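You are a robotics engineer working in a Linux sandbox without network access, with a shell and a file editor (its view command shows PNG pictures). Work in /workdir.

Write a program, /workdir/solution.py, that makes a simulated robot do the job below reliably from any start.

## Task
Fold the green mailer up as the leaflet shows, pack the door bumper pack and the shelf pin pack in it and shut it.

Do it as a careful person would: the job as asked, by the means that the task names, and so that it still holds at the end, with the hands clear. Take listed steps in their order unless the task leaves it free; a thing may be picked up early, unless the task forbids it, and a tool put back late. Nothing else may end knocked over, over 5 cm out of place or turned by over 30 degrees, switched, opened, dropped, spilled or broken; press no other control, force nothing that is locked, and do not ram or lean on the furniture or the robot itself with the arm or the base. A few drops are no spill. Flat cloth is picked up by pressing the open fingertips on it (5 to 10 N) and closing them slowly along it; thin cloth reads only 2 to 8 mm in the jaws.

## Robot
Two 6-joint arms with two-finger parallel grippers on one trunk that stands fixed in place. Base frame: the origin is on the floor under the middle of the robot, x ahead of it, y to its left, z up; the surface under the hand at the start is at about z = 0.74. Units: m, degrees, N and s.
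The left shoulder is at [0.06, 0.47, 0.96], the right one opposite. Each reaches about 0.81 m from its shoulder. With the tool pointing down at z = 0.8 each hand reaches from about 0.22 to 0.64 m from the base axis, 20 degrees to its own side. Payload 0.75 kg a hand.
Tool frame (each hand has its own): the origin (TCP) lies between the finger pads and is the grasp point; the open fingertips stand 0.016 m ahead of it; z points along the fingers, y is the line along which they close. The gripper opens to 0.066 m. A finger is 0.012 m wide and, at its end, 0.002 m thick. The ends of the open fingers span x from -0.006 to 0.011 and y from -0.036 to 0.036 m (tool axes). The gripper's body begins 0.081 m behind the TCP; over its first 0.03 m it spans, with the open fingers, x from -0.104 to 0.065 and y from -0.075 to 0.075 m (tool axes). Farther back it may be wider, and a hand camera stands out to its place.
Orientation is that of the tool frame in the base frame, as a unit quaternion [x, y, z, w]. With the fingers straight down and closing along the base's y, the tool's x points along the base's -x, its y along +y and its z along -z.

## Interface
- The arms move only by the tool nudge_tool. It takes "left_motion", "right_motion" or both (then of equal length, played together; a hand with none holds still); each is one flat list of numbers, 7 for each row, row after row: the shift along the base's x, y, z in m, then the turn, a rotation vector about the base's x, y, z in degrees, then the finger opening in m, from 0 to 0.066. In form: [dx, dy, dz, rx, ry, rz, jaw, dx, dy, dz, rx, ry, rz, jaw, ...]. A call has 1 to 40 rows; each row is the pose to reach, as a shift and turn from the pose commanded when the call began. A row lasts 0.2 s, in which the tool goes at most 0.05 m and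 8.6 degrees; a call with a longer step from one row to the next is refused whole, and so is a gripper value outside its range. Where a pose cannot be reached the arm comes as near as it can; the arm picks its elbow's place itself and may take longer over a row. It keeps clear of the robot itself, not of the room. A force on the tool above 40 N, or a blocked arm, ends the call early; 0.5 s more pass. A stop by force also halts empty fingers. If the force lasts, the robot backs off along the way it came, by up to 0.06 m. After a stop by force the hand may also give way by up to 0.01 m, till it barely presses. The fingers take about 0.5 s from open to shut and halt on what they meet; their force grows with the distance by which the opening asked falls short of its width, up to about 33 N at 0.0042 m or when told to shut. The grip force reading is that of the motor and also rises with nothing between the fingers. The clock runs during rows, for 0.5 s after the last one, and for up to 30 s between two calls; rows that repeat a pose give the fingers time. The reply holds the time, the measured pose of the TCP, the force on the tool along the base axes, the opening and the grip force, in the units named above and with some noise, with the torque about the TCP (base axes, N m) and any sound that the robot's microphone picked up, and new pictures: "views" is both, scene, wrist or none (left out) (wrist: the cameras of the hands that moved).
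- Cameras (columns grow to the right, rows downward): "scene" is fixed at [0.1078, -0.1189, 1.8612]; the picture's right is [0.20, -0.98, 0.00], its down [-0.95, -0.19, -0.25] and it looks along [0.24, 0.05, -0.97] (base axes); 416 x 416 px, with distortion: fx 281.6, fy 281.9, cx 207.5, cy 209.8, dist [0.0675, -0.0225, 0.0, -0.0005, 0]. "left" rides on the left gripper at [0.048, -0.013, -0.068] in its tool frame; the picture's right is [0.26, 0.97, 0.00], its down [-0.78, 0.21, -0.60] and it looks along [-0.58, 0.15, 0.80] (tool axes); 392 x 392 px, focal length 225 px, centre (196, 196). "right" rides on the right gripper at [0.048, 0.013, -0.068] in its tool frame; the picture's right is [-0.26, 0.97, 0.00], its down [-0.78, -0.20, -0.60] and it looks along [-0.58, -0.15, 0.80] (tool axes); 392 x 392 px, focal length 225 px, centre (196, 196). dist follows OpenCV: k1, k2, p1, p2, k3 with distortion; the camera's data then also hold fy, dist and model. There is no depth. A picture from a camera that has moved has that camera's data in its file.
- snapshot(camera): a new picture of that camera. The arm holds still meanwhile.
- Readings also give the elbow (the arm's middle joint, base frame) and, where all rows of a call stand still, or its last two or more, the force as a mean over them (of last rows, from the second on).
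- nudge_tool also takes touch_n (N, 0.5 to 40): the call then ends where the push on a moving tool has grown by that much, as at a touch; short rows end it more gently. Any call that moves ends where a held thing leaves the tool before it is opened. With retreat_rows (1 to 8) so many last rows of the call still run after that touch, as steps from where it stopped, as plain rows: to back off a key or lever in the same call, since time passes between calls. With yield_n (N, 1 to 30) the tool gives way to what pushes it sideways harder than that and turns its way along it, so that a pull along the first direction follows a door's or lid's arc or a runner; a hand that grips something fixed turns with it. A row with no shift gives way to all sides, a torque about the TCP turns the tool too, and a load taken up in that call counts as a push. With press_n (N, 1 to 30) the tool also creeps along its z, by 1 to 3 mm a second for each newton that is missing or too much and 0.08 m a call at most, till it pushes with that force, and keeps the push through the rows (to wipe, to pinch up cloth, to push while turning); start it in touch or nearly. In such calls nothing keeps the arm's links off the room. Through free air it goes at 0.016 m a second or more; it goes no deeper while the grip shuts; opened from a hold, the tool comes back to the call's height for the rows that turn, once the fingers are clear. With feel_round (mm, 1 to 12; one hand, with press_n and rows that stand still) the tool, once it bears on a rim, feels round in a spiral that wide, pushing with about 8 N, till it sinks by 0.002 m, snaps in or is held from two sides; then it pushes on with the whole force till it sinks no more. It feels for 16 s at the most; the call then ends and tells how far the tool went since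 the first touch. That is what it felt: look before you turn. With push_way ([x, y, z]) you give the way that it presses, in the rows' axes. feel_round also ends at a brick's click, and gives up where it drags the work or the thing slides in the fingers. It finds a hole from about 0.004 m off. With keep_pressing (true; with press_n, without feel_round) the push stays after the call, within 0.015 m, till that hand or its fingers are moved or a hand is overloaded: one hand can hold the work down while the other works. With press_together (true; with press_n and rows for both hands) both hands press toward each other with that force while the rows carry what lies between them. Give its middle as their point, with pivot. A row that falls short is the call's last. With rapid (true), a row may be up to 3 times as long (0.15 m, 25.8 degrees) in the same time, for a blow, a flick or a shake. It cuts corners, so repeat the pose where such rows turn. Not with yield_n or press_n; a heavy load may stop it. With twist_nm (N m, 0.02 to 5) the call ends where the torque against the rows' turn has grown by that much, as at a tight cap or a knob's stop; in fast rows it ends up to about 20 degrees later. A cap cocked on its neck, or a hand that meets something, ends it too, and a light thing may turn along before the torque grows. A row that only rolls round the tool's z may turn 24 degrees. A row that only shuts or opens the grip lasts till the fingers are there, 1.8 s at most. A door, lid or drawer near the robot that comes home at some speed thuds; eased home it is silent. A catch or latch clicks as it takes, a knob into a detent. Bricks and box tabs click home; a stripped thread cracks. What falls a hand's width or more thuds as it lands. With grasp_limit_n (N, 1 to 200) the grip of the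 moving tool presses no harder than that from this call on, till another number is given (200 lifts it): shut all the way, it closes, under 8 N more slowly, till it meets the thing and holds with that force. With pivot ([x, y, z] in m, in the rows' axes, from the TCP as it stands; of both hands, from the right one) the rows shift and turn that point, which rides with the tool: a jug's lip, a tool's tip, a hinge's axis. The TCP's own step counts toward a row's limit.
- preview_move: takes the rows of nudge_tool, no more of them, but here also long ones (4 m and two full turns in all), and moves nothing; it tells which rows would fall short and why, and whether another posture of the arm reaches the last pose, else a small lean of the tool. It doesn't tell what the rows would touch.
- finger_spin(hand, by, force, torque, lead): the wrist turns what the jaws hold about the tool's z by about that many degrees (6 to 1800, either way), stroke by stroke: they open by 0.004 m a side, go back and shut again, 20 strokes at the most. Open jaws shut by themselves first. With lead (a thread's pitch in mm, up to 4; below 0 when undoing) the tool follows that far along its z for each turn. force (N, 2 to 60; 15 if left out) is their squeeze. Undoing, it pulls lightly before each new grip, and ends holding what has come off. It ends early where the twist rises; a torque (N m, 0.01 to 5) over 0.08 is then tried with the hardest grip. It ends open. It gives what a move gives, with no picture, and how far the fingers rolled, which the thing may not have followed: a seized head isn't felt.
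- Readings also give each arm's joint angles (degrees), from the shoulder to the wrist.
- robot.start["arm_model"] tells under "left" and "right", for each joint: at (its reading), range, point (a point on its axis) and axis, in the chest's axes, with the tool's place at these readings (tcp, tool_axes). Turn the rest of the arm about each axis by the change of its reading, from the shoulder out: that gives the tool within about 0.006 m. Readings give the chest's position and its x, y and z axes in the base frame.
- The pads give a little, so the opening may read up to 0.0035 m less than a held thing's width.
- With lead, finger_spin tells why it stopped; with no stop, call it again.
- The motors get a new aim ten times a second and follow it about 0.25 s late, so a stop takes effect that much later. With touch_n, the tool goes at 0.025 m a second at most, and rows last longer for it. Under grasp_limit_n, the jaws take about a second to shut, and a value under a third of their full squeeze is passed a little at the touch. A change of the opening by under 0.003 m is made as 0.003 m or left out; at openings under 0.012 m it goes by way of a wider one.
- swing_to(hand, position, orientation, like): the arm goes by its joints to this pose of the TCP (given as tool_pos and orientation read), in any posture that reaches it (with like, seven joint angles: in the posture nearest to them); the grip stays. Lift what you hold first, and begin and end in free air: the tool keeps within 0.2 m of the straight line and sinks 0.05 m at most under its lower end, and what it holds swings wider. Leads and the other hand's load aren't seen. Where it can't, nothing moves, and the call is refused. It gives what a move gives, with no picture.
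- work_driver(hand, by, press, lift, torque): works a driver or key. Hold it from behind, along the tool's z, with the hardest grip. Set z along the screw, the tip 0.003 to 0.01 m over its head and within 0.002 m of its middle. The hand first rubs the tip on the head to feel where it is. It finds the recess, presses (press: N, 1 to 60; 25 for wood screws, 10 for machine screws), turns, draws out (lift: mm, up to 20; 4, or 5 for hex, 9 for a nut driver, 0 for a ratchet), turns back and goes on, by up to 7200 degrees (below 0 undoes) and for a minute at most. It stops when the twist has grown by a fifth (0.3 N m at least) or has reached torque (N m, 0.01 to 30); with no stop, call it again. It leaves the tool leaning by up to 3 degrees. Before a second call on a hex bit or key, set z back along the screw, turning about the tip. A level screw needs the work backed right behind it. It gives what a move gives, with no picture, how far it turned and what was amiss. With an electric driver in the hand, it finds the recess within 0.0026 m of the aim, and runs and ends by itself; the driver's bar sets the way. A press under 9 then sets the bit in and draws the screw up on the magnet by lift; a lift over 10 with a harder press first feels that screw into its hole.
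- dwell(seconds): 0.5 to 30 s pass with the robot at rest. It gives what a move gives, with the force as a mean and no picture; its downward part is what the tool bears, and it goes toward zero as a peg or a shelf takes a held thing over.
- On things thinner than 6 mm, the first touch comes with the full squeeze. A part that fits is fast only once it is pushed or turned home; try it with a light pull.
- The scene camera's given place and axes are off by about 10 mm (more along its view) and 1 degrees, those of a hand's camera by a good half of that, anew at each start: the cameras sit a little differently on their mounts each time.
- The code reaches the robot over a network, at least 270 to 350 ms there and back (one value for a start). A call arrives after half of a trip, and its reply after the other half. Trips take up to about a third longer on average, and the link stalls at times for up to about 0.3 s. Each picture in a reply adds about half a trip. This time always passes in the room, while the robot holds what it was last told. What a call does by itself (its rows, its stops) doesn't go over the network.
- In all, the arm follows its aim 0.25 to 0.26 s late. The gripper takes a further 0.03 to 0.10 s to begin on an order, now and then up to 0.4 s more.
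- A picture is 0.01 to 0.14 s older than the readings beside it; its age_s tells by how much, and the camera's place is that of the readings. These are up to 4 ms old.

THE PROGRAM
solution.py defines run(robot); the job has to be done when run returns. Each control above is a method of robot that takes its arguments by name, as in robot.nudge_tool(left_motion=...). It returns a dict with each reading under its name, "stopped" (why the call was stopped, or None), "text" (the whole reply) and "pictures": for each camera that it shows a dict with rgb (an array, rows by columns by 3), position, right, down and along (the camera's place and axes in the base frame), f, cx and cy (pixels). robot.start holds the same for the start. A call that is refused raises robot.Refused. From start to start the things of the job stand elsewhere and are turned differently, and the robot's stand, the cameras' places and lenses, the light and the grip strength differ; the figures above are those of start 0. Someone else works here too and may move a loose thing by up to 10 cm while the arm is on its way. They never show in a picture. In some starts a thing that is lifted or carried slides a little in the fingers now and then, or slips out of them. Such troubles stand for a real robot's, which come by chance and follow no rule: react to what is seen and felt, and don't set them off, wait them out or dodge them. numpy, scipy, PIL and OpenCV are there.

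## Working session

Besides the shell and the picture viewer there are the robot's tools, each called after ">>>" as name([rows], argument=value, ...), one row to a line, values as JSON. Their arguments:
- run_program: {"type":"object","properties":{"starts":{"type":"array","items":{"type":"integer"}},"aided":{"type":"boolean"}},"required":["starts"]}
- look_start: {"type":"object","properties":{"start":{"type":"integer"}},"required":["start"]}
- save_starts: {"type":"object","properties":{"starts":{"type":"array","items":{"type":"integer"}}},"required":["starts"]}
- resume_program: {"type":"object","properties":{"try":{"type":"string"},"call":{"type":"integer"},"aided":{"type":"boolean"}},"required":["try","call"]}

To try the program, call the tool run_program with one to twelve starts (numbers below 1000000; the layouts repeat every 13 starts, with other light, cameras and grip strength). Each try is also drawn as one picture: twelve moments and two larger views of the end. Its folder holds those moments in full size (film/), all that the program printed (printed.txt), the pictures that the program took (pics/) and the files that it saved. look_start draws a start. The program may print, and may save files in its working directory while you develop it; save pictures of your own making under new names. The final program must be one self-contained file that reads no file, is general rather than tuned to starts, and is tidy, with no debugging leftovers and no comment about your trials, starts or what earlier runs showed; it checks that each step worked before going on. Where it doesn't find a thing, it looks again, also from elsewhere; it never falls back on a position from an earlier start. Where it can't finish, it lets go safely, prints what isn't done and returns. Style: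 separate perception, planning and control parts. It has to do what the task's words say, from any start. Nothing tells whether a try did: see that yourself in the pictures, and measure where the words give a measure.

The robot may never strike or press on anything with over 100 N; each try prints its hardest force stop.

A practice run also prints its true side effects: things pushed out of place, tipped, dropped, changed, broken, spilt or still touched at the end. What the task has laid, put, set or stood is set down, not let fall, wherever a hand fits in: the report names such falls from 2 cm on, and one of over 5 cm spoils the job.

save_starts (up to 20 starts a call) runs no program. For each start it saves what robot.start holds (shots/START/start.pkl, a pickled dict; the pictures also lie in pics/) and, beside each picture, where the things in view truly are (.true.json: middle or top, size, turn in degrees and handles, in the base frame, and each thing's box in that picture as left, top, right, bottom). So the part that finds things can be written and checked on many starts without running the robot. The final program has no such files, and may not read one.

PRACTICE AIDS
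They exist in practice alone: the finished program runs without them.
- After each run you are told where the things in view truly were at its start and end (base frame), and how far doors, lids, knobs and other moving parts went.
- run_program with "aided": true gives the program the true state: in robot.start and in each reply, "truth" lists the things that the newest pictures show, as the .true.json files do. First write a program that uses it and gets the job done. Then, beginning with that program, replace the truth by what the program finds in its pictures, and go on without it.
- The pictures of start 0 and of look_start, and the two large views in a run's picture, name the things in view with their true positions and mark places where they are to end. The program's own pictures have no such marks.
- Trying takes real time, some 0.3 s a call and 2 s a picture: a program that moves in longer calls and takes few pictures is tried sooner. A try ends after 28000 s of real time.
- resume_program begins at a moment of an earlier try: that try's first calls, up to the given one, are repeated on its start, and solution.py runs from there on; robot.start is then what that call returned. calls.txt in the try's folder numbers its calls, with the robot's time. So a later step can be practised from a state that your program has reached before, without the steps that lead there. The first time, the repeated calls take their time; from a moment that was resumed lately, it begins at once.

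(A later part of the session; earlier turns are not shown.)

```bash
mkdir -p /workdir/dev; cd /workdir; cat > dev/lib0.py <<'EOF'
import numpy as np, cv2, pickle, json
from scipy.spatial.transform import Rotation as Rot

DOWN = np.diag([-1.0, 1.0, -1.0])
def rz(d): return Rot.from_euler('z', d, degrees=True).as_matrix()
def ry(d): return Rot.from_euler('y', d, degrees=True).as_matrix()
def rx(d): return Rot.from_euler('x', d, degrees=True).as_matrix()

class Bot:
    def __init__(s, robot):
        s.r = robot; s.last = robot.start
        s.p = {}; s.R = {}; s.j = {}
        for h in ('left', 'right'):
            s.p[h] = np.array(s.last[h + '_tool_pos'], float)
            s.R[h] = Rot.from_quat(s.last[h + '_orientation']).as_matrix()
            s.j[h] = 0.066
    def rows(s, h, way, step=0.04, ang=7.0):
        p0, R0, j0 = s.p[h], s.R[h], s.j[h]
        out = []
        for w in way:
            p1 = p0 if w[0] is None else np.array(w[0], float)
            R1 = R0 if w[1] is None else w[1]
            j1 = j0 if len(w) < 3 or w[2] is None else w[2]
            rv = Rot.from_matrix(R1 @ R0.T).as_rotvec()
            n = max(1, int(np.ceil(max(np.linalg.norm(p1 - p0) / step, np.degrees(np.linalg.norm(rv)) / ang))))
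            for i in range(1, n + 1):
                out.append((p0 + (p1 - p0) * i / n, Rot.from_rotvec(rv * i / n).as_matrix() @ R0, j1))
            p0, R0, j0 = p1, R1, j1
        return out
    def move(s, left=None, right=None, step=0.04, ang=7.0, **kw):
        plan = {h: s.rows(h, w, step, ang) for h, w in (('left', left), ('right', right)) if w}
        n = max(len(v) for v in plan.values())
        for h in plan: plan[h] += [plan[h][-1]] * (n - len(plan[h]))
        for a in range(0, n, 40):
            args = {}
            for h in plan:
                fl = []
                for p, R, j in plan[h][a:a + 40]:
                    fl += list(p - s.p[h]) + list(Rot.from_matrix(R @ s.R[h].T).as_rotvec(degrees=True)) + [j]
                args[h + '_motion'] = [float(x) for x in fl]
            k = dict(kw)
            if a + 40 < n: k.pop('views', None)
            s.last = s.r.nudge_tool(**args, **k)
            for h in plan: s.p[h], s.R[h], s.j[h] = plan[h][a:a + 40][-1]
            if s.last['stopped']:
                print('STOP', s.last['stopped']); break
        return s.last
    def snap(s, c):
        r = s.r.snapshot(camera=c); return r
EOF
cat > dev/e1.py <<'EOF'
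def run(robot):
    b = Bot(robot)
    # leaflet views
    Rl = rz(11) @ ry(-35) @ DOWN
    r = b.move(right=[([0.42, -0.46, 0.98], rz(15) @ ry(-25) @ DOWN)], left=[([0.3,0.35,1.05], None)], views='both')
    print(r['text']); print([k for k in r])
    for y in (-0.36, -0.48, -0.60):
        for z in (0.99, 0.90):
            r = b.move(right=[([0.54 - (y+0.47)*0.19 - (0.99-z)*0.7, y, z], rz(18) @ ry(-15) @ DOWN)], views='wrist')
            print(r['right_tool_pos'], b.p['right'])
    r = b.move(right=[([0.35, -0.4, 1.05], DOWN)], views='both')
    for x,y,z in ((0.22,-0.08,1.0),(0.22,-0.25,0.87),(0.22,-0.08,0.87),(0.22,0.08,0.87),(0.42,-0.15,0.87),(0.42,0.05,0.87),(0.55,-0.05,0.87)):
        r = b.move(right=[([x+0.05,y,z], ry(25) @ DOWN)], views='wrist')
        print(r['right_tool_pos'], b.p['right'])
    print(r['text'])
    print(json.dumps(r.get('truth'))[:600])
EOF
cat dev/lib0.py dev/e1.py > solution.py
```

```text
(no output)
```

>>> run_program(starts=[3], aided=true)

```text
start 3: the program ran to its end; ended at 31 s after 15 calls; force stops 0; side effects: none; picture: runs/003_start3/film.png
truly, at the start (base frame, m): green mailer middle [0.32, -0.081, 0.741], turned -81.0 degrees; door bumper pack middle [0.381, -0.388, 0.749], turned 30.0 degrees; green mailer inside top [0.324, -0.081, 0.743], turned -81.0 degrees; shelf pin pack middle [0.485, 0.216, 0.749], turned -20.0 degrees; green mailer right inner wall middle [0.352, -0.283, 0.741], turned to 0.0 degrees (shut 90.0, open 0.0); green mailer right wall top middle [0.347, -0.249, 0.741], turned to 0.0 degrees (shut 90.0, open 0.0); green mailer right back ear middle [0.433, -0.193, 0.741], turned to 0.0 degrees (shut 90.0, open 0.0); green mailer left outer wall middle [0.298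, 0.052, 0.741], turned to 0.0 degrees (shut 90.0, open 0.0); green mailer left wall top middle [0.293, 0.086, 0.741], turned to 0.0 degrees (shut 90.0, open 0.0); green mailer right outer wall middle [0.341, -0.215, 0.741], turned to 0.0 degrees (shut 90.0, open 0.0); green mailer left inner wall middle [0.287, 0.12, 0.741], turned to 0.0 degrees (shut 90.0, open 0.0); green mailer left front ear middle [0.206, 0.031, 0.741], turned to -0.0 degrees (shut 90.0, open 0.0); green mailer left back ear middle [0.392, 0.061, 0.741], turned to 0.0 degrees (shut 90.0, open 0.0); green mailer right lid wing middle [0.527, -0.165, 0.741], turned to 0.0 degrees (shut 90.0, open 0.0); mailer leaflet middle [0.655, -0.468, 0.873], turned -79.0 degrees; green mailer front wall middle [0.226, -0.096, 0.741], turned to 0.0 degrees (shut 90.0, open 0.0)
truly, at the end (base frame, m): green mailer middle [0.32, -0.081, 0.741], turned -81.0 degrees; door bumper pack middle [0.381, -0.388, 0.749], turned 30.0 degrees; green mailer inside top [0.324, -0.081, 0.743], turned -81.0 degrees; shelf pin pack middle [0.485, 0.216, 0.749], turned -20.0 degrees; green mailer right lid wing middle [0.527, -0.165, 0.741], turned to 0.0 degrees (shut 90.0, open 0.0); green mailer right back ear middle [0.433, -0.193, 0.741], turned to 0.0 degrees (shut 90.0, open 0.0); green mailer back wall middle [0.414, -0.066, 0.741], turned to -0.0 degrees (shut 90.0, open 0.0); green mailer lid middle [0.507, -0.051, 0.741], turned to -0.0 degrees (shut 90.0, open 0.0); green mailer right outer wall middle [0.341, -0.215, 0.741], turned to 0.0 degrees (shut 90.0, open 0.0); green mailer tuck flap middle [0.596, -0.037, 0.741], turned to -0.0 degrees (shut 90.0, open 0.0); green mailer right wall top middle [0.347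, -0.249, 0.741], turned to 0.0 degrees (shut 90.0, open 0.0); green mailer left lid wing middle [0.49, 0.063, 0.741], turned to 0.0 degrees (shut 90.0, open 0.0); green mailer right inner wall middle [0.352, -0.283, 0.741], turned to 0.0 degrees (shut 90.0, open 0.0); green mailer left back ear middle [0.392, 0.061, 0.741], turned to 0.0 degrees (shut 90.0, open 0.0); green mailer right front ear middle [0.247, -0.223, 0.741], turned to -0.0 degrees (shut 90.0, open 0.0); green mailer front wall middle [0.226, -0.096, 0.741], turned to 0.0 degrees (shut 90.0, open 0.0)
truly, parts that move: green mailer right inner wall turns from 90 (shut) to 0 (open) degrees: 0 at the start, 0 to 0 on the way, 0 at the end; green mailer right wall top turns from 90 (shut) to 0 (open) degrees: 0 at the start, 0 to 0 on the way, 0 at the end; green mailer right back ear turns from 90 (shut) to 0 (open) degrees: 0 at the start, 0 to 0 on the way, 0 at the end; green mailer left outer wall turns from 90 (shut) to 0 (open) degrees: 0 at the start, 0 to 0 on the way, 0 at the end; green mailer left wall top turns from 90 (shut) to 0 (open) degrees: 0 at the start, 0 to 0 on the way, 0 at the end; green mailer right outer wall turns from 90 (shut) to 0 (open) degrees: 0 at the start, 0 to 0 on the way, 0 at the end; green mailer left inner wall turns from 90 (shut) to 0 (open) degrees: 0 at the start, 0 to 0 on the way, 0 at the end; green mailer left front ear turns from 90 (shut) to 0 (open) degrees: -0 at the start, -0 to -0 on the way, -0 at the end
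t_opening', 'left_grip_force', 'left_joint angles', 'left_elbow', 'right_tool_pos', 'right_orientation', 'right_wrist_force', 'right_ft_torque', 'right_opening', 'right_grip_force', 'right_joint angles', 'right_elbow', "left joints allow a turn about the tool's z of", "right joints allow a turn about the tool's z of", 'chest position', 'chest axes', 'truth', 'pictures']
[0.5146, -0.3601, 0.9877] [ 0.5191 -0.36    0.99  ]
[0.4553, -0.3609, 0.8963] [ 0.4561 -0.36    0.9   ]
[0.5388, -0.48, 0.9888] [ 0.5419 -0.48    0.99  ]
[0.4776, -0.4789, 0.8972] [ 0.4789 -0.48    0.9   ]
[0.5614, -0.5992, 0.9885] [ 0.5647 -0.6     0.99  ]
[0.4997, -0.599, 0.8931] [ 0.5017 -0.6     0.9   ]
[0.2688, -0.0829, 0.9988] [ 0.27 -0.08  1.  ]
[0.2685, -0.2505, 0.8704] [ 0.27 -0.25  0.87]
[0.2678, -0.084, 0.8703] [ 0.27 -0.08  0.87]
[0.2704, 0.0516, 0.87] [0.27 0.08 0.87]
[0.4683, -0.1805, 0.8705] [ 0.47 -0.15  0.87]
[0.4691, -0.1267, 0.8731] [0.47 0.05 0.87]
[0.4697, -0.1308, 0.8698] [ 0.6  -0.05  0.87]
time: 30.8
left_tool_pos: [0.3, 0.3503, 1.053]
left_orientation: [0.002, 1.0, 0.003, -0.006]
left_wrist_force: [0.4, 0.3, 0.4]
left_ft_torque: [-0.02, 0.0, 0.03]
left_opening: 0.066
left_grip_force: 0.1
left_joint angles: [26.5, -16.6, 0.0, 108.8, 0.0, 88.6, 26.3]
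left_elbow: [0.0339, 0.483, 1.2649]
right_tool_pos: [0.4697, -0.1308, 0.8698]
right_orientation: [0.002, 0.977, -0.002, -0.213]
right_wrist_force: [-0.5, -1.2, 0.9]
right_ft_torque: [0.01, -0.07, -0.04]
right_opening: 0.066
right_grip_force: 0.1
right_joint angles: [34.6, 68.8, 0.0, 13.8, 15.2, 117.3, 39.4]
right_elbow: [0.308, -0.299, 1.0131]
right hand out of reach, approached as far as the arm can: row 1 (row 1: the arm is stretched; short by 0.029 m and 0.0 degrees)
right joints allow a turn about the tool's z of: [130.0, -210.0]
chest position: [0.0, 0.0001, 0.96]
chest axes: [[1.0, 0.0, 0.0], [0.0, 1.0, 0.0], [0.0, 0.0, 1.0]]
[{"name": "green mailer", "centre": [0.32, -0.081, 0.741], "size": [0.206, 0.128, 0.003], "yaw": -81.0, "tilt": 0, "foot_top_z": [0.74, 0.743]}, {"name": "door bumper pack", "centre": [0.381, -0.388, 0.749], "size": [0.09, 0.05, 0.018], "yaw": 30.0, "tilt": 0, "foot_top_z": [0.74, 0.758]}, {"name": "green mailer inside", "top": [0.324, -0.081, 0.743], "size": [0.162, 0.101], "yaw": -81.0}, {"name": "shelf pin pack", "centre": [0.485, 0.216, 0.749], "size": [0.075, 0.045, 0.018], "yaw": -20.0, "tilt": 0, "foot_top_z": [0.74, 0.758]}, {"name": "green mailer right lid wing", "centre": [0.527, -0.
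```

```bash
cd /workdir; ls runs/003_start3 runs/003_start3/pics runs/003_start3/film; head -c 1500 runs/003_start3/printed.txt; cat runs/003_start3/calls.txt | cut -c1-200 | head -5
cat > dev/mont.py <<'EOF'
import sys,cv2,numpy as np
# mont.py out cols scale files...
out,cols,sc=sys.argv[1],int(sys.argv[2]),float(sys.argv[3])
ims=[]
for f in sys.argv[4:]:
    im=cv2.imread(f)
    if f.endswith('left.png') or f.endswith('right.png'): im=im[::-1,::-1].copy()
    im=cv2.resize(im,None,fx=sc,fy=sc,interpolation=cv2.INTER_CUBIC if sc>1 else cv2.INTER_AREA)
    cv2.putText(im,f.split('/')[-1][:-4],(3,12),0,0.4,(0,0,255),1)
    ims.append(im)
H=max(i.shape[0] for i in ims);W=max(i.shape[1] for i in ims)
ims=[cv2.copyMakeBorder(i,0,H-i.shape[0],0,W-i.shape[1],0) for i in ims]
while len(ims)%cols: ims.append(np.zeros_like(ims[0]))
cv2.imwrite(out,np.vstack([np.hstack(ims[r:r+cols]) for r in range(0,len(ims),cols)]))
EOF
python3 dev/mont.py v/m.png 3 1.3 $(ls runs/003_start3/pics/*right.png | sed -n 3,8p)
```

```text
runs/003_start3:
calls.txt
film
film.png
pics
printed.txt
solution.py

runs/003_start3/film:
00_0s.png
01_2s.png
02_2s.png
03_8s.png
04_13s.png
05_13s.png
06_16s.png
07_16s.png
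08_21s.png
09_28s.png
10_28s.png
11_31s.png

runs/003_start3/pics:
000_left.json
000_left.png
000_right.json
000_right.png
000_scene.json
000_scene.png
001_left.json
001_left.png
001_right.json
001_right.png
001_scene.json
001_scene.png
002_right.json
002_right.png
003_right.json
003_right.png
004_right.json
004_right.png
006_right.json
006_right.png
007_right.json
007_right.png
008_right.json
008_right.png
010_right.json
010_right.png
010_scene.json
010_scene.png
011_right.json
011_right.png
012_right.json
012_right.png
014_right.json
014_right.png
015_right.json
015_right.png
016_right.json
016_right.png
018_right.json
018_right.png
019_right.json
019_right.png
time: 2.3
left_tool_pos: [0.3024, 0.3485, 1.0535]
left_orientation: [0.002, 1.0, 0.003, -0.005]
left_wrist_force: [2.2, -1.1, 1.3]
left_ft_torque: [-0.02, -0.02, -0.03]
left_opening: 0.066
left_grip_force: 0.0
left_joint angles: [26.6, -16.1, 0.0, 108.3, 0.0, 88.5, 26.4]
left_elbow: [0.0369, 0.482, 1.2651]
right_tool_pos: [0.4202, -0.4594, 0.9792]
right_orientation: [-0.128, 0.969, 0.033, 0.21]
right_wrist_force: [3.8, 0.1, 0.0]
right_ft_torque: [-0.02, 0.09, 0.03]
right_opening: 0.066
right_grip_force: 0.0
right_joint angles: [-2.6, -11.2, 0.0, 121.6, 10.7, 46.8, -23.5]
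right_elbow: [0.0601, -0.47, 1.2661]
left joints allow a turn about the tool's z of: [200.0, -140.0]
right joints allow a turn about the tool's z of: [200.0, -150.0]
chest position: [0.0, 0.0001, 0.96]
chest axes: [[1.0, 0.0, 0.0], [0.0, 1.0, 0.0], [0.0, 0.0, 1.0]]
['stopped', 'text', 'time', 'left_tool_pos', 'left_orientation', 'left_wrist_force', 'left_ft_torque', 'left_opening', 'left_grip_force', 'left_joint angles', 'left_elbow', 'right_tool_pos', 'right_orientation', 'right_wrist_force', 'right_ft_torque', 'right_opening', 'right_grip_force', 'right_joint angles', 'right_elbow', "left joints allow a turn about the tool's z of", "right joints allow a turn about the tool's z of", 'chest position', 'chest axes', 'truth', 'pictures']
[0.5146, -0.3601, 0.9877] [ 0.5191 -0.36    0.99  ]
[0.4553, -0.3609, 0.8963] [ 0.4561 -0.36    0.9   ]
[0.5388, -0.48, 0.9888] [ 0.5419 -0.48    0.99  ]
[0.4776, -0.4789, 0.891 2.3 s nudge_tool
2 4.5 s nudge_tool
3 6.1 s nudge_tool
4 8.1 s nudge_tool
5 9.7 s nudge_tool
```

View /workdir/v/m.png

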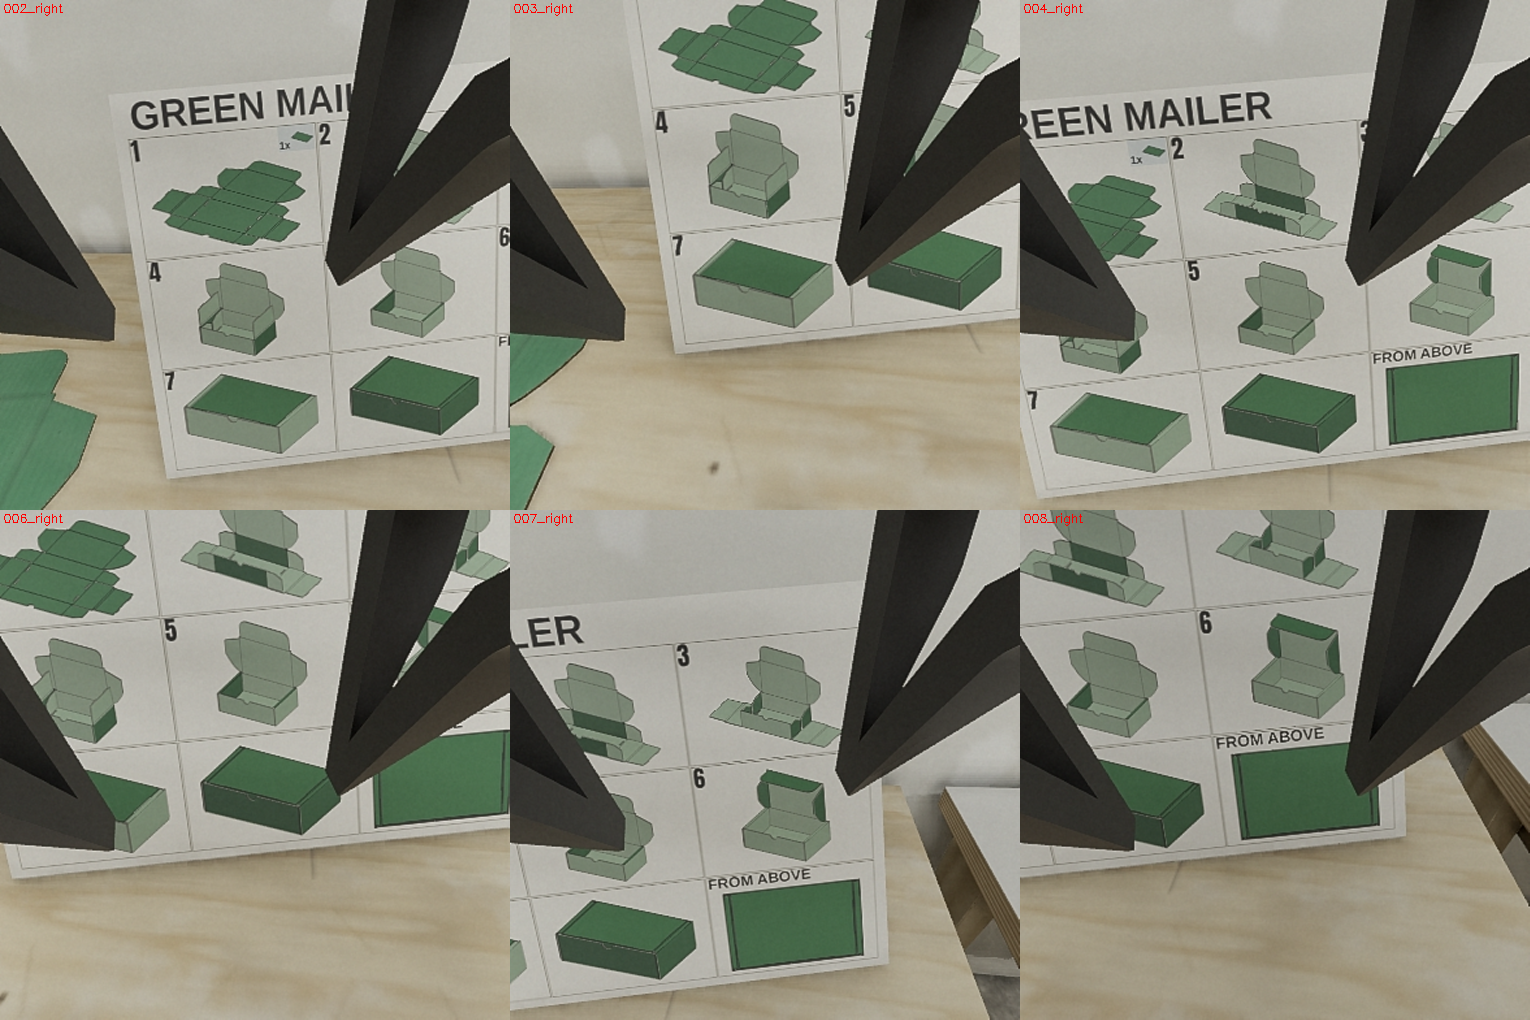

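```bash
cd /workdir; python3 dev/mont.py v/m.png 3 1.3 $(ls runs/003_start3/pics/*right.png | sed -n 10,15p)
```

```text
(no output)
```

View /workdir/v/m.png

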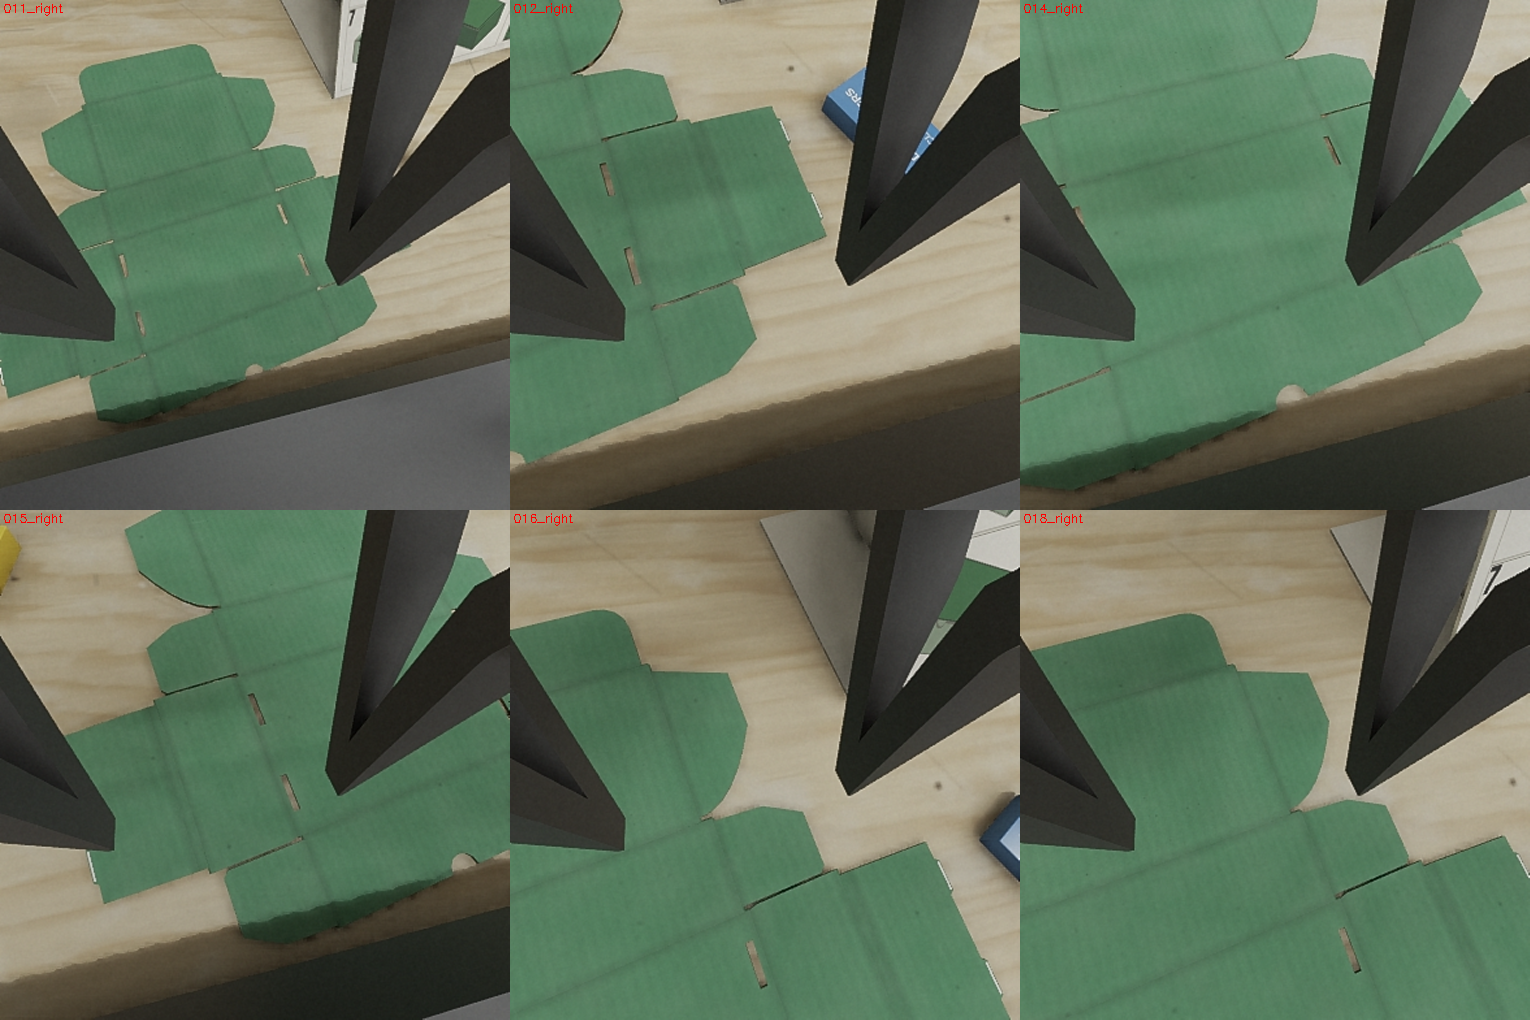

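View /workdir/runs/003_start3/film.png

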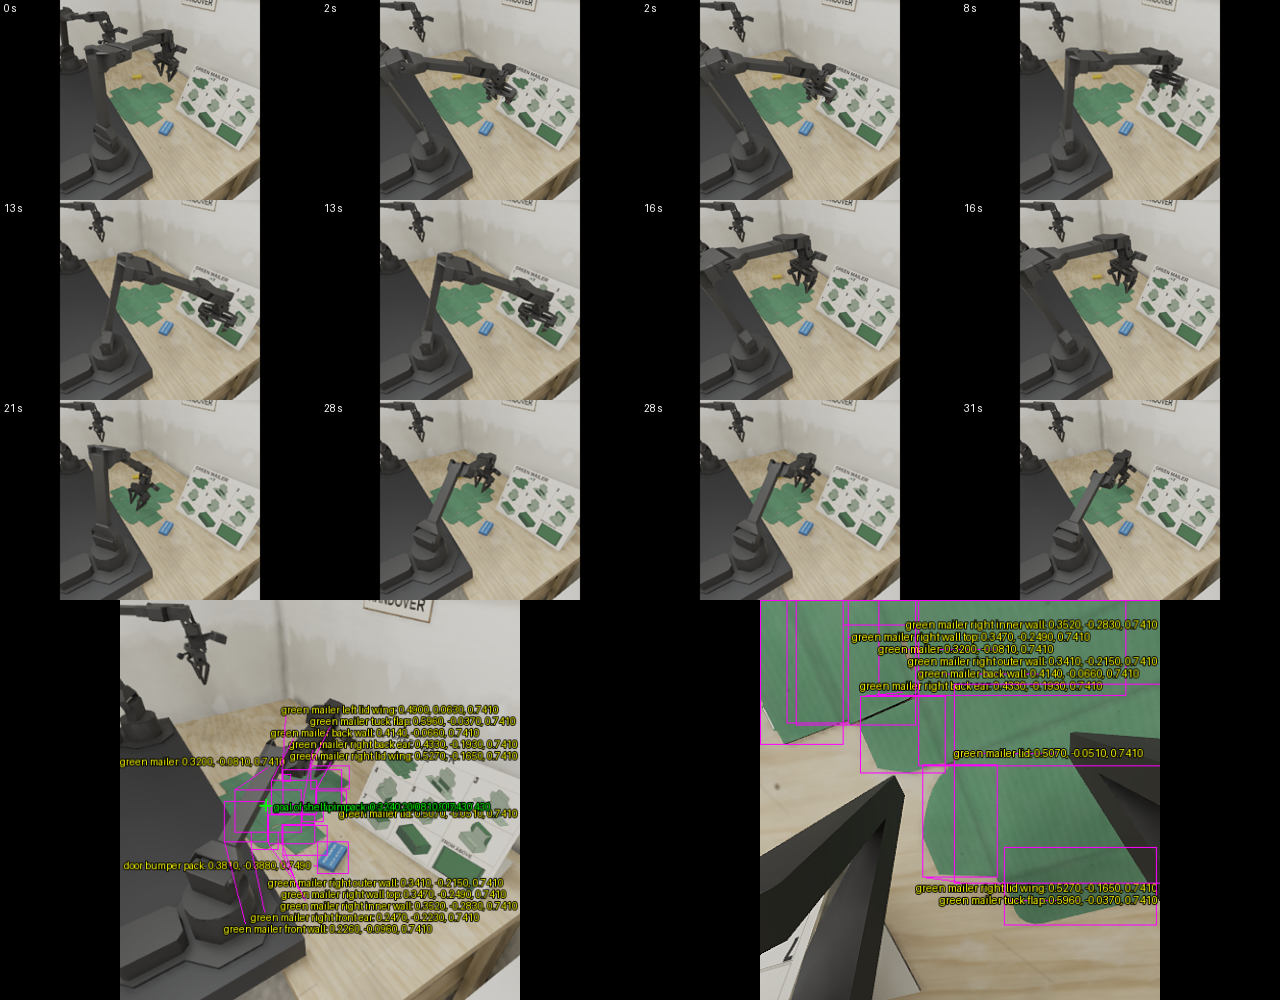

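```bash
cd /workdir; cat >> dev/lib0.py <<'EOF'

def tool(zdir, ydir):
    z = np.array(zdir, float); z /= np.linalg.norm(z)
    y = np.array(ydir, float); y -= z * (y @ z); y /= np.linalg.norm(y)
    return np.c_[np.cross(y, z), y, z]
def truth(r):
    return {t['name'].replace('green mailer ', ''): t for t in r.get('truth', [])}
def show(r, names=None):
    T = truth(r)
    m = T.get('green mailer')
    print('   T', m and (m['centre'], m['yaw'], m['tilt']), {n: t['now'] for n, t in T.items() if 'now' in t and abs(t['now']) > 0.6})
def rd(b, h):
    r = b.last
    R = Rot.from_quat(r[h + '_orientation']).as_matrix()
    print('%6.1f' % r['time'], h, 'pos', r[h + '_tool_pos'], 'cmd-pos', np.round(1000 * (b.p[h] - r[h + '_tool_pos']), 1), 'rot', np.round(Rot.from_matrix(b.R[h] @ R.T).as_rotvec(degrees=True), 1), 'F', r[h + '_wrist_force'], 'op', r[h + '_opening'], r['stopped'])
def sync(b, h):
    b.p[h] = np.array(b.last[h + '_tool_pos']); b.R[h] = Rot.from_quat(b.last[h + '_orientation']).as_matrix()
EOF
cat > dev/e2.py <<'EOF'
def run(robot):
    b = Bot(robot)
    m = truth(robot.start)['green mailer']
    M = rz(m['yaw']); c = np.array(m['centre']); c[2] = 0.74
    W = lambda u, v, w: c + M @ np.array([u, v, w]) / 1000
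    U, V, Z = M.T
    t = np.radians(20)
    Rr = tool(-Z * np.cos(t) - U * np.sin(t), -U)
    RL = tool(-Z + 0.3 * U, -V)
    tipR = np.array([0, -0.034, 0.016])
    b.move(left=[(W(20, 0, 100), RL, 0.0)], right=[(W(270, 0, 60) - Rr @ tipR, Rr, 0.066)], views='both')
    rd(b, 'left'); rd(b, 'right')
    b.move(left=[(W(20, 0, 35), RL, 0.0)], right=[(W(270, 0, 20) - Rr @ tipR, Rr, 0.066)])
    for i in range(10):
        b.move(left=[(b.p['left'] - 0.004 * Z, None)]); rd(b, 'left')
    for i in range(8):
        b.move(right=[(b.p['right'] - 0.004 * Z, None)]); rd(b, 'right')
    r = b.move(right=[(b.p['right'], None)], views='both'); show(r)
    for i in range(8):
        r = b.move(right=[(b.p['right'] - 0.008 * U, None)], views='wrist', step=0.004); rd(b, 'right'); show(r)
    for i in range(6):
        r = b.move(right=[(b.p['right'] + 0.005 * Z, None)], views='wrist', step=0.002); rd(b, 'right'); show(r)
EOF
cat dev/lib0.py dev/e2.py > solution.py
```

```text
(no output)
```

>>> run_program(starts=[4], aided=true)

```text
start 4: the program ran to its end; ended at 46 s after 35 calls; force stops 1, the hardest at 44 N; side effects: none; picture: runs/004_start4/film.png
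truly, at the start (base frame, m): green mailer middle [0.334, 0.038, 0.741], turned -94.0 degrees; door bumper pack middle [0.454, -0.21, 0.749], turned 110.0 degrees; green mailer inside top [0.338, 0.038, 0.743], turned -94.0 degrees; shelf pin pack middle [0.48, 0.357, 0.749], turned -172.0 degrees; green mailer right outer wall middle [0.323, -0.097, 0.741], turned to 0.0 degrees (shut 90.0, open 0.0); green mailer right wall top middle [0.321, -0.131, 0.741], turned to 0.0 degrees (shut 90.0, open 0.0); green mailer right back ear middle [0.418, -0.098, 0.741], turned to 0.0 degrees (shut 90.0, open 0.0); green mailer right inner wall middle [0.318, -0.166, 0.741], turned to 0.0 degrees (shut 90.0, open 0.0); green mailer right front ear middle [0.23, -0.083, 0.741], turned to -0.0 degrees (shut 90.0, open 0.0); green mailer back wall middle [0.429, 0.031, 0.741], turned to -0.0 degrees (shut 90.0, open 0.0); green mailer front wall middle [0.239, 0.045, 0.741], turned to 0.0 degrees (shut 90.0, open 0.0); green mailer left wall top middle [0.347, 0.207, 0.741], turned to 0.0 degrees (shut 90.0, open 0.0); green mailer right lid wing middle [0.515, -0.092, 0.741], turned to 0.0 degrees (shut 90.0, open 0.0); green mailer left inner wall middle [0.349, 0.241, 0.741], turned to 0.0 degrees (shut 90.0, open 0.0); green mailer left outer wall middle [0.344, 0.173, 0.741], turned to 0.0 degrees (shut 90.0, open 0.0); green mailer lid middle [0.523, 0.023, 0.741], turned to -0.0 degrees (shut 90.0, open 0.0)
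truly, at the end (base frame, m): green mailer middle [0.341, 0.047, 0.742], turned -96.0 degrees; door bumper pack middle [0.454, -0.21, 0.749], turned 110.0 degrees; shelf pin pack middle [0.48, 0.357, 0.749], turned -172.0 degrees; green mailer right inner wall middle [0.32, -0.156, 0.742], turned to -0.0 degrees (shut 90.0, open 0.0); green mailer right wall top middle [0.323, -0.122, 0.742], turned to -0.0 degrees (shut 90.0, open 0.0); green mailer right outer wall middle [0.327, -0.087, 0.742], turned to 0.0 degrees (shut 90.0, open 0.0); green mailer front wall middle [0.246, 0.057, 0.742], turned to 0.0 degrees (shut 90.0, open 0.0); green mailer back wall middle [0.436, 0.038, 0.742], turned to -0.0 degrees (shut 90.0, open 0.0); green mailer right front ear middle [0.234, -0.071, 0.742], turned to 0.0 degrees (shut 90.0, open 0.0); green mailer right back ear middle [0.421, -0.09, 0.742], turned to 0.0 degrees (shut 90.0, open 0.0); green mailer left outer wall middle [0.355, 0.182, 0.742], turned to 0.0 degrees (shut 90.0, open 0.0); green mailer left front ear middle [0.26, 0.185, 0.742], turned to 0.0 degrees (shut 90.0, open 0.0); green mailer left back ear middle [0.448, 0.166, 0.742], turned to 0.0 degrees (shut 90.0, open 0.0); green mailer lid middle [0.529, 0.028, 0.742], turned to 0.0 degrees (shut 90.0, open 0.0); green mailer right lid wing middle [0.519, -0.087, 0.742], turned to 0.0 degrees (shut 90.0, open 0.0); green mailer left wall top middle [0.358, 0.216, 0.742], turned to -0.0 degrees (shut 90.0, open 0.0)
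truly, parts that move: green mailer right outer wall turns from 90 (shut) to 0 (open) degrees: 0 at the start, 0 to 0 on the way, 0 at the end; green mailer right wall top turns from 90 (shut) to 0 (open) degrees: 0 at the start, 0 to 0 on the way, -0 at the end; green mailer right back ear turns from 90 (shut) to 0 (open) degrees: 0 at the start, 0 to 0 on the way, 0 at the end; green mailer right inner wall turns from 90 (shut) to 0 (open) degrees: 0 at the start, 0 to 0 on the way, -0 at the end; green mailer right front ear turns from 90 (shut) to 0 (open) degrees: -0 at the start, -0 to -0 on the way, 0 at the end; green mailer back wall turns from 90 (shut) to 0 (open) degrees: -0 at the start, -0 to -0 on the way, -0 at the end; green mailer front wall turns from 90 (shut) to 0 (open) degrees: 0 at the start, 0 to 0 on the way, 0 at the end; green mailer left wall top turns from 90 (shut) to 0 (open) degrees: 0 at the start, 0 to 0 on the way, -0 at the end
-94.0, 0) {}
STOP stopped in row 2 (right hand): the force on the tool passed its limit at 44 N (the readings are from after the stop); the commanded pose is now the measured one
  27.3 right pos [0.318, -0.2044, 0.7688] cmd-pos [  0.1  15.4 -14.1] rot [-0.9 -0.9  3.1] F [-1.2, -2.0, 8.6] op 0.066 stopped in row 2 (right hand): the force on the tool passed its limit at 44 N (the readings are from after the stop); the commanded pose is now the measured one
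   T ([0.338, 0.031, 0.741], -94.0, 0) {}
  28.7 right pos [0.3163, -0.1987, 0.7688] cmd-pos [  2.4  17.7 -14.1] rot [-0.8 -0.8  2.5] F [-0.8, -1.8, 1.3] op 0.066 None
   T ([0.338, 0.031, 0.741], -94.0, 0) {}
  30.3 right pos [0.3176, -0.1916, 0.7697] cmd-pos [  1.6  18.6 -15. ] rot [-0.8 -0.6  2.6] F [-1.7, -1.4, 0.9] op 0.066 None
   T ([0.338, 0.031, 0.741], -94.0, 0) {}
  31.6 right pos [0.3195, -0.1825, 0.7693] cmd-pos [  0.3  17.5 -14.6] rot [-0.8 -0.3  2.7] F [-1.8, -2.7, 1.7] op 0.066 None
   T ([0.338, 0.031, 0.742], -94.0, 0) {}
  33.0 right pos [0.3206, -0.1751, 0.7697] cmd-pos [ -0.2  18.1 -15. ] rot [-0.7 -0.2  2.8] F [-2.6, -2.9, 1.6] op 0.066 None
   T ([0.338, 0.033, 0.742], -94.0, 0) {}
  34.4 right pos [0.3209, -0.1679, 0.7698] cmd-pos [  0.   18.8 -15.1] rot [-0.7 -0.4  2.8] F [-2.8, -2.1, 0.8] op 0.066 None
   T ([0.339, 0.04, 0.742], -95.0, 0) {}
  35.8 right pos [0.3218, -0.1608, 0.7691] cmd-pos [ -0.3  19.7 -14.4] rot [-0.8 -0.2  2.8] F [-2.5, -2.6, 1.3] op 0.066 None
   T ([0.341, 0.047, 0.742], -96.0, 0) {}
  37.3 right pos [0.3199, -0.1604, 0.7693] cmd-pos [ 1.6 19.3 -9.6] rot [-0.2 -0.7  2.6] F [-1.0, -0.8, -1.1] op 0.066 None
   T ([0.341, 0.047, 0.742], -96.0, 0) {}
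  38.9 right pos [0.3185, -0.1613, 0.7703] cmd-pos [ 3.  20.2 -5.6] rot [ 0.1 -1.2  2.8] F [0.0, 0.5, -1.6] op 0.066 None
   T ([0.341, 0.047, 0.742], -96.0, 0) {}
  40.5 right pos [0.3185, -0.1613, 0.7745] cmd-pos [ 3.  20.2 -4.8] rot [ 0.2 -1.3  2.5] F [-0.6, 0.0, -3.0] op 0.066 None
   T ([0.341, 0.047, 0.742], -96.0, 0) {}
  42.2 right pos [0.3189, -0.1609, 0.7804] cmd-pos [ 2.6 19.8 -5.7] rot [ 0.1 -1.2  2.6] F [0.2, -0.5, -2.8] op 0.066 None
   T ([0.341, 0.047, 0.742], -96.0, 0) {}
  43.7 right pos [0.3189, -0.1608, 0.7848] cmd-pos [ 2.6 19.7 -5.1] rot [ 0.2 -1.2  2.7] F [-0.2, 0.0, -2.7] op 0.066 None
   T ([0.341, 0.047, 0.742], -96.0, 0) {}
  45.3 right pos [0.3191, -0.1605, 0.7895] cmd-pos [ 2.4 19.4 -4.8] rot [ 0.2 -1.2  2.8] F [-0.1, -0.4, -2.6] op 0.066 None
   T ([0.341, 0.047, 0.742], -96.0, 0) {}
```

```bash
cd /workdir; head -26 runs/004_start4/printed.txt | cut -c1-150; P=runs/004_start4/pics; ls $P | grep png | tr '\n' ' '; python3 dev/mont.py v/m.png 3 1.0 $(ls $P/*right.png | sed -n '3p;5p;8p;14p') $(ls $P/*scene.png | tail -1) runs/004_start4/film/11*
```

```text
   3.3 left pos [0.3289, 0.0239, 0.8395] cmd-pos [ 3.7 -5.9  0.5] rot [-1.9 -0.3 -0. ] F [-1.8, 2.9, 0.2] op 0.0 None
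   3.3 right pos [0.3163, -0.2056, 0.8316] cmd-pos [ 0.7  0.7 -4.9] rot [-0.1 -0.4 -0.1] F [2.8, 1.4, -0.8] op 0.066 None
   6.0 left pos [0.3309, 0.0212, 0.7725] cmd-pos [ 1.7 -3.2 -1.5] rot [-1.7 -0.1 -0.3] F [-0.6, 1.4, 1.4] op 0.0 None
   7.0 left pos [0.3307, 0.0215, 0.7682] cmd-pos [ 1.9 -3.5 -1.2] rot [-1.8 -0.1 -0.2] F [-1.2, 1.9, 0.8] op 0.0 None
   8.0 left pos [0.3314, 0.0207, 0.765] cmd-pos [ 1.2 -2.7 -2. ] rot [-1.5  0.  -0.1] F [-0.8, 0.7, 2.0] op 0.0 None
   9.0 left pos [0.3312, 0.0206, 0.7613] cmd-pos [ 1.4 -2.6 -2.3] rot [-1.5  0.  -0.1] F [0.1, 0.6, 1.7] op 0.0 None
  10.1 left pos [0.331, 0.0206, 0.758] cmd-pos [ 1.6 -2.6 -3. ] rot [-1.5  0.  -0.1] F [-0.5, 0.7, 2.3] op 0.0 None
  11.1 left pos [0.3316, 0.0199, 0.7578] cmd-pos [ 1.  -1.9 -6.8] rot [-1.3  0.2 -0.2] F [-2.1, 3.8, 8.9] op 0.0 None
  12.1 left pos [0.3325, 0.0184, 0.7577] cmd-pos [  0.1  -0.4 -10.7] rot [-0.7  0.4 -0.1] F [-2.4, 3.8, 11.1] op 0.0 None
  13.2 left pos [0.3329, 0.0175, 0.7576] cmd-pos [ -0.3   0.5 -14.6] rot [-0.5  0.5 -0.2] F [-5.7, 9.3, 20.2] op 0.0 None
  14.2 left pos [0.3339, 0.0159, 0.7574] cmd-pos [ -1.3   2.1 -18.4] rot [-0.2  0.7 -0.3] F [-7.0, 11.0, 23.3] op 0.0 None
  15.2 left pos [0.3349, 0.0147, 0.7573] cmd-pos [ -2.3   3.3 -22.3] rot [ 0.1  0.8 -0.4] F [-8.3, 12.2, 26.5] op 0.0 None
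  16.2 right pos [0.3176, -0.2038, 0.7929] cmd-pos [ -0.6  -1.1 -10.2] rot [-0.7  0.3  0.2] F [0.2, -0.2, 2.2] op 0.066 None
  17.2 right pos [0.3177, -0.2039, 0.7885] cmd-pos [-0.7 -1.  -9.8] rot [-0.7  0.5  0. ] F [1.2, 0.9, 1.7] op 0.066 None
  18.3 right pos [0.3167, -0.2046, 0.7842] cmd-pos [ 0.3 -0.3 -9.5] rot [-0.7  0.5  0.1] F [1.0, -0.6, 1.8] op 0.066 None
  19.3 right pos [0.3161, -0.205, 0.7801] cmd-pos [ 0.9  0.1 -9.4] rot [-0.7  0.2  0.2] F [0.0, -0.1, 1.2] op 0.066 None
  20.3 right pos [0.3165, -0.2043, 0.7762] cmd-pos [ 0.5 -0.6 -9.5] rot [-0.7  0.5  0. ] F [0.2, 0.6, 1.6] op 0.066 None
  21.3 right pos [0.3161, -0.2046, 0.7713] cmd-pos [ 0.9 -0.3 -8.6] rot [-0.7  0.4  0. ] F [0.0, 0.2, 1.7] op 0.066 None
  22.4 right pos [0.3164, -0.2046, 0.7687] cmd-pos [  0.6  -0.3 -10. ] rot [-0.9  0.2  0.3] F [-0.9, -1.5, 8.7] op 0.066 None
  23.4 right pos [0.3171, -0.2047, 0.7685] cmd-pos [ -0.1  -0.2 -13.8] rot [-1.2 -0.   1.1] F [-6.8, -9.4, 23.3] op 0.066 None
   T ([0.338, 0.031, 0.741], -94.0, 0) {}
  26.0 right pos [0.3176, -0.2045, 0.7683] cmd-pos [ -0.    7.6 -13.6] rot [-1.  -0.2  2. ] F [-10.9, -14.5, 29.3] op 0.066 None
   T ([0.338, 0.031, 0.741], -94.0, 0) {}
STOP stopped in row 2 (right hand): the force on the tool passed its limit at 44 N (the readings are from after the stop); the commanded pose is now t
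  27.3 right pos [0.318, -0.2044, 0.7688] cmd-pos [  0.1  15.4 -14.1] rot [-0.9 -0.9  3.1] F [-1.2, -2.0, 8.6] op 0.066 stopped in row 2 (right hand):
   T ([0.338, 0.031, 0.741], -94.0, 0) {}
000_left.png 000_right.png 000_scene.png 001_left.png 001_right.png 001_scene.png 024_right.png 024_scene.png 025_right.png 026_right.png 027_right.png 028_right.png 030_right.png 031_right.png 032_right.png 033_right.png 035_right.png 036_right.png 037_right.png 038_right.png 040_right.png 041_right.png 
```

View /workdir/v/m.png

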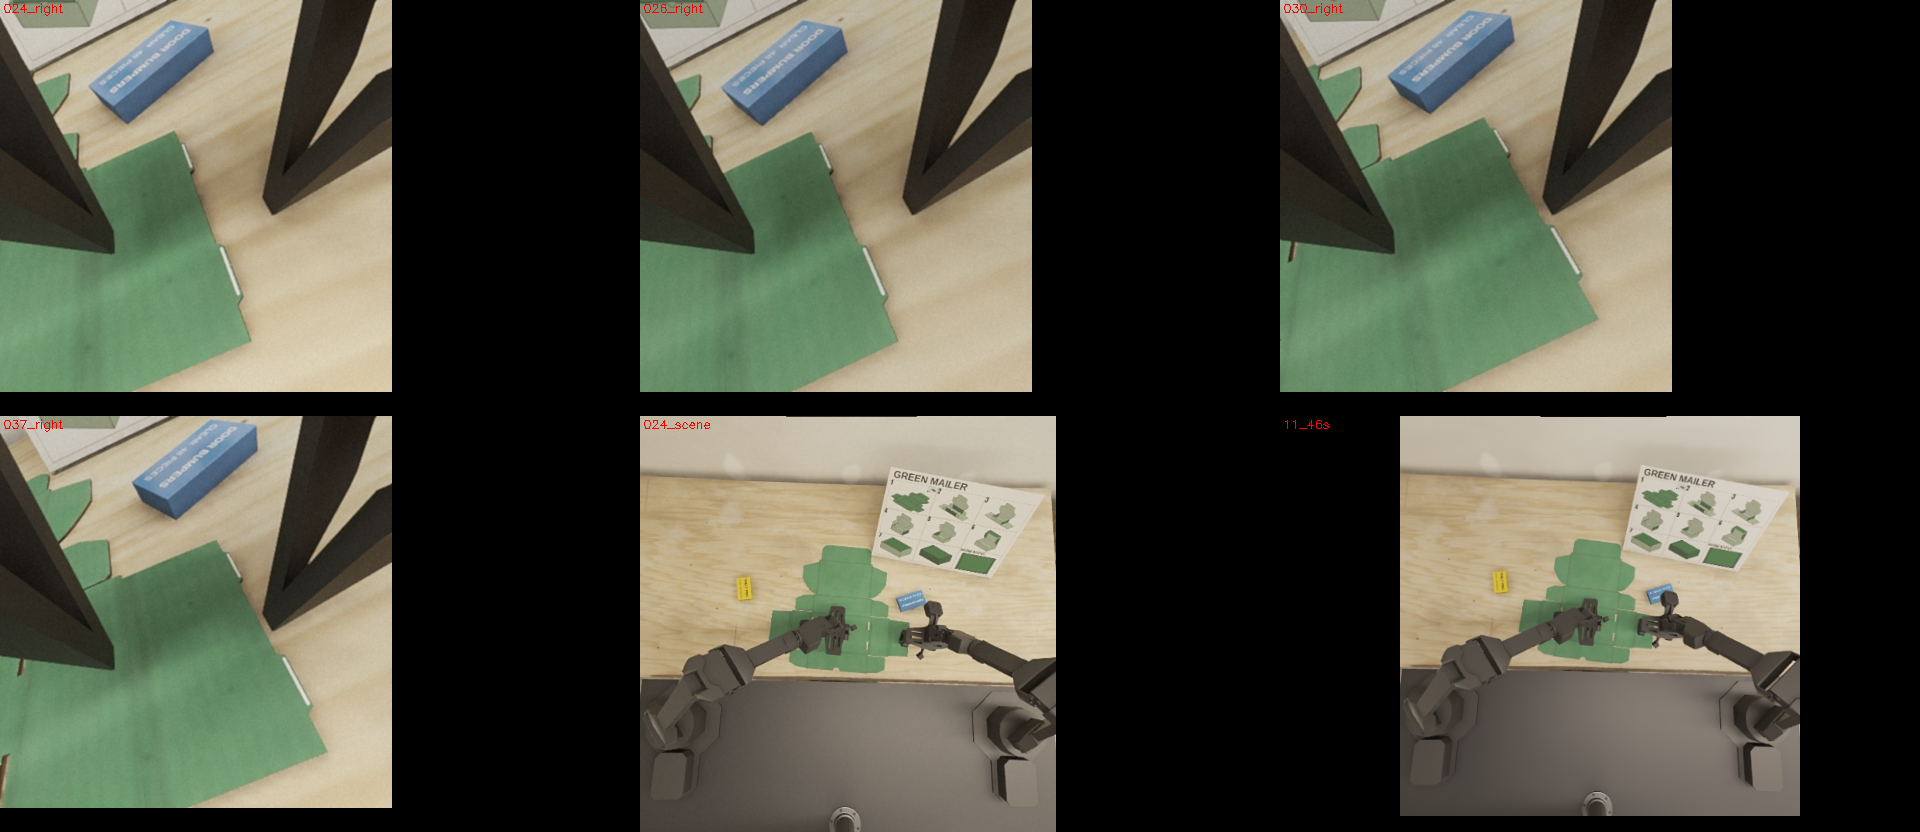

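```bash
cd /workdir; cat > dev/e2.py <<'EOF'
def run(robot):
    b = Bot(robot)
    m = truth(robot.start)['green mailer']
    M = rz(m['yaw']); c = np.array(m['centre']); c[2] = 0.74
    W = lambda u, v, w: c + M @ np.array([u, v, w]) / 1000
    U, V, Z = M.T
    t = np.radians(20)
    Rr = tool(-Z * np.cos(t) - U * np.sin(t), -U)
    RL = tool(-Z + 0.3 * U, -V)
    tipR = np.array([0, -0.034, 0.016])
    b.move(left=[(W(20, 0, 100), RL, 0.0)], right=[(W(262, 0, 60) - Rr @ tipR, Rr, 0.066)])
    b.move(left=[(W(20, 0, 35), RL, 0.0)], right=[(W(262, 0, 10) - Rr @ tipR, Rr, 0.066)])
    b.move(left=[(W(20, 0, 3), RL, 0.0)], right=[(W(262, 0, -6) - Rr @ tipR, Rr, 0.066)], step=0.005)
    rd(b, 'left'); rd(b, 'right')
    for i in range(6):
        if b.last['right_wrist_force'][2] > 4.5: break
        b.move(right=[(b.p['right'] - 0.0015 * Z, None)]); rd(b, 'right')
    for i in range(7):
        r = b.move(right=[(b.p['right'] - 0.006 * U, None)], views='wrist' if i>3 else 'none', step=0.003); rd(b, 'right'); show(r)
    for i in range(8):
        r = b.move(right=[(b.p['right'] + 0.005 * Z, None)], views='wrist', step=0.002); rd(b, 'right'); show(r)
EOF
cat dev/lib0.py dev/e2.py > solution.py
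```

```text
(no output)
```

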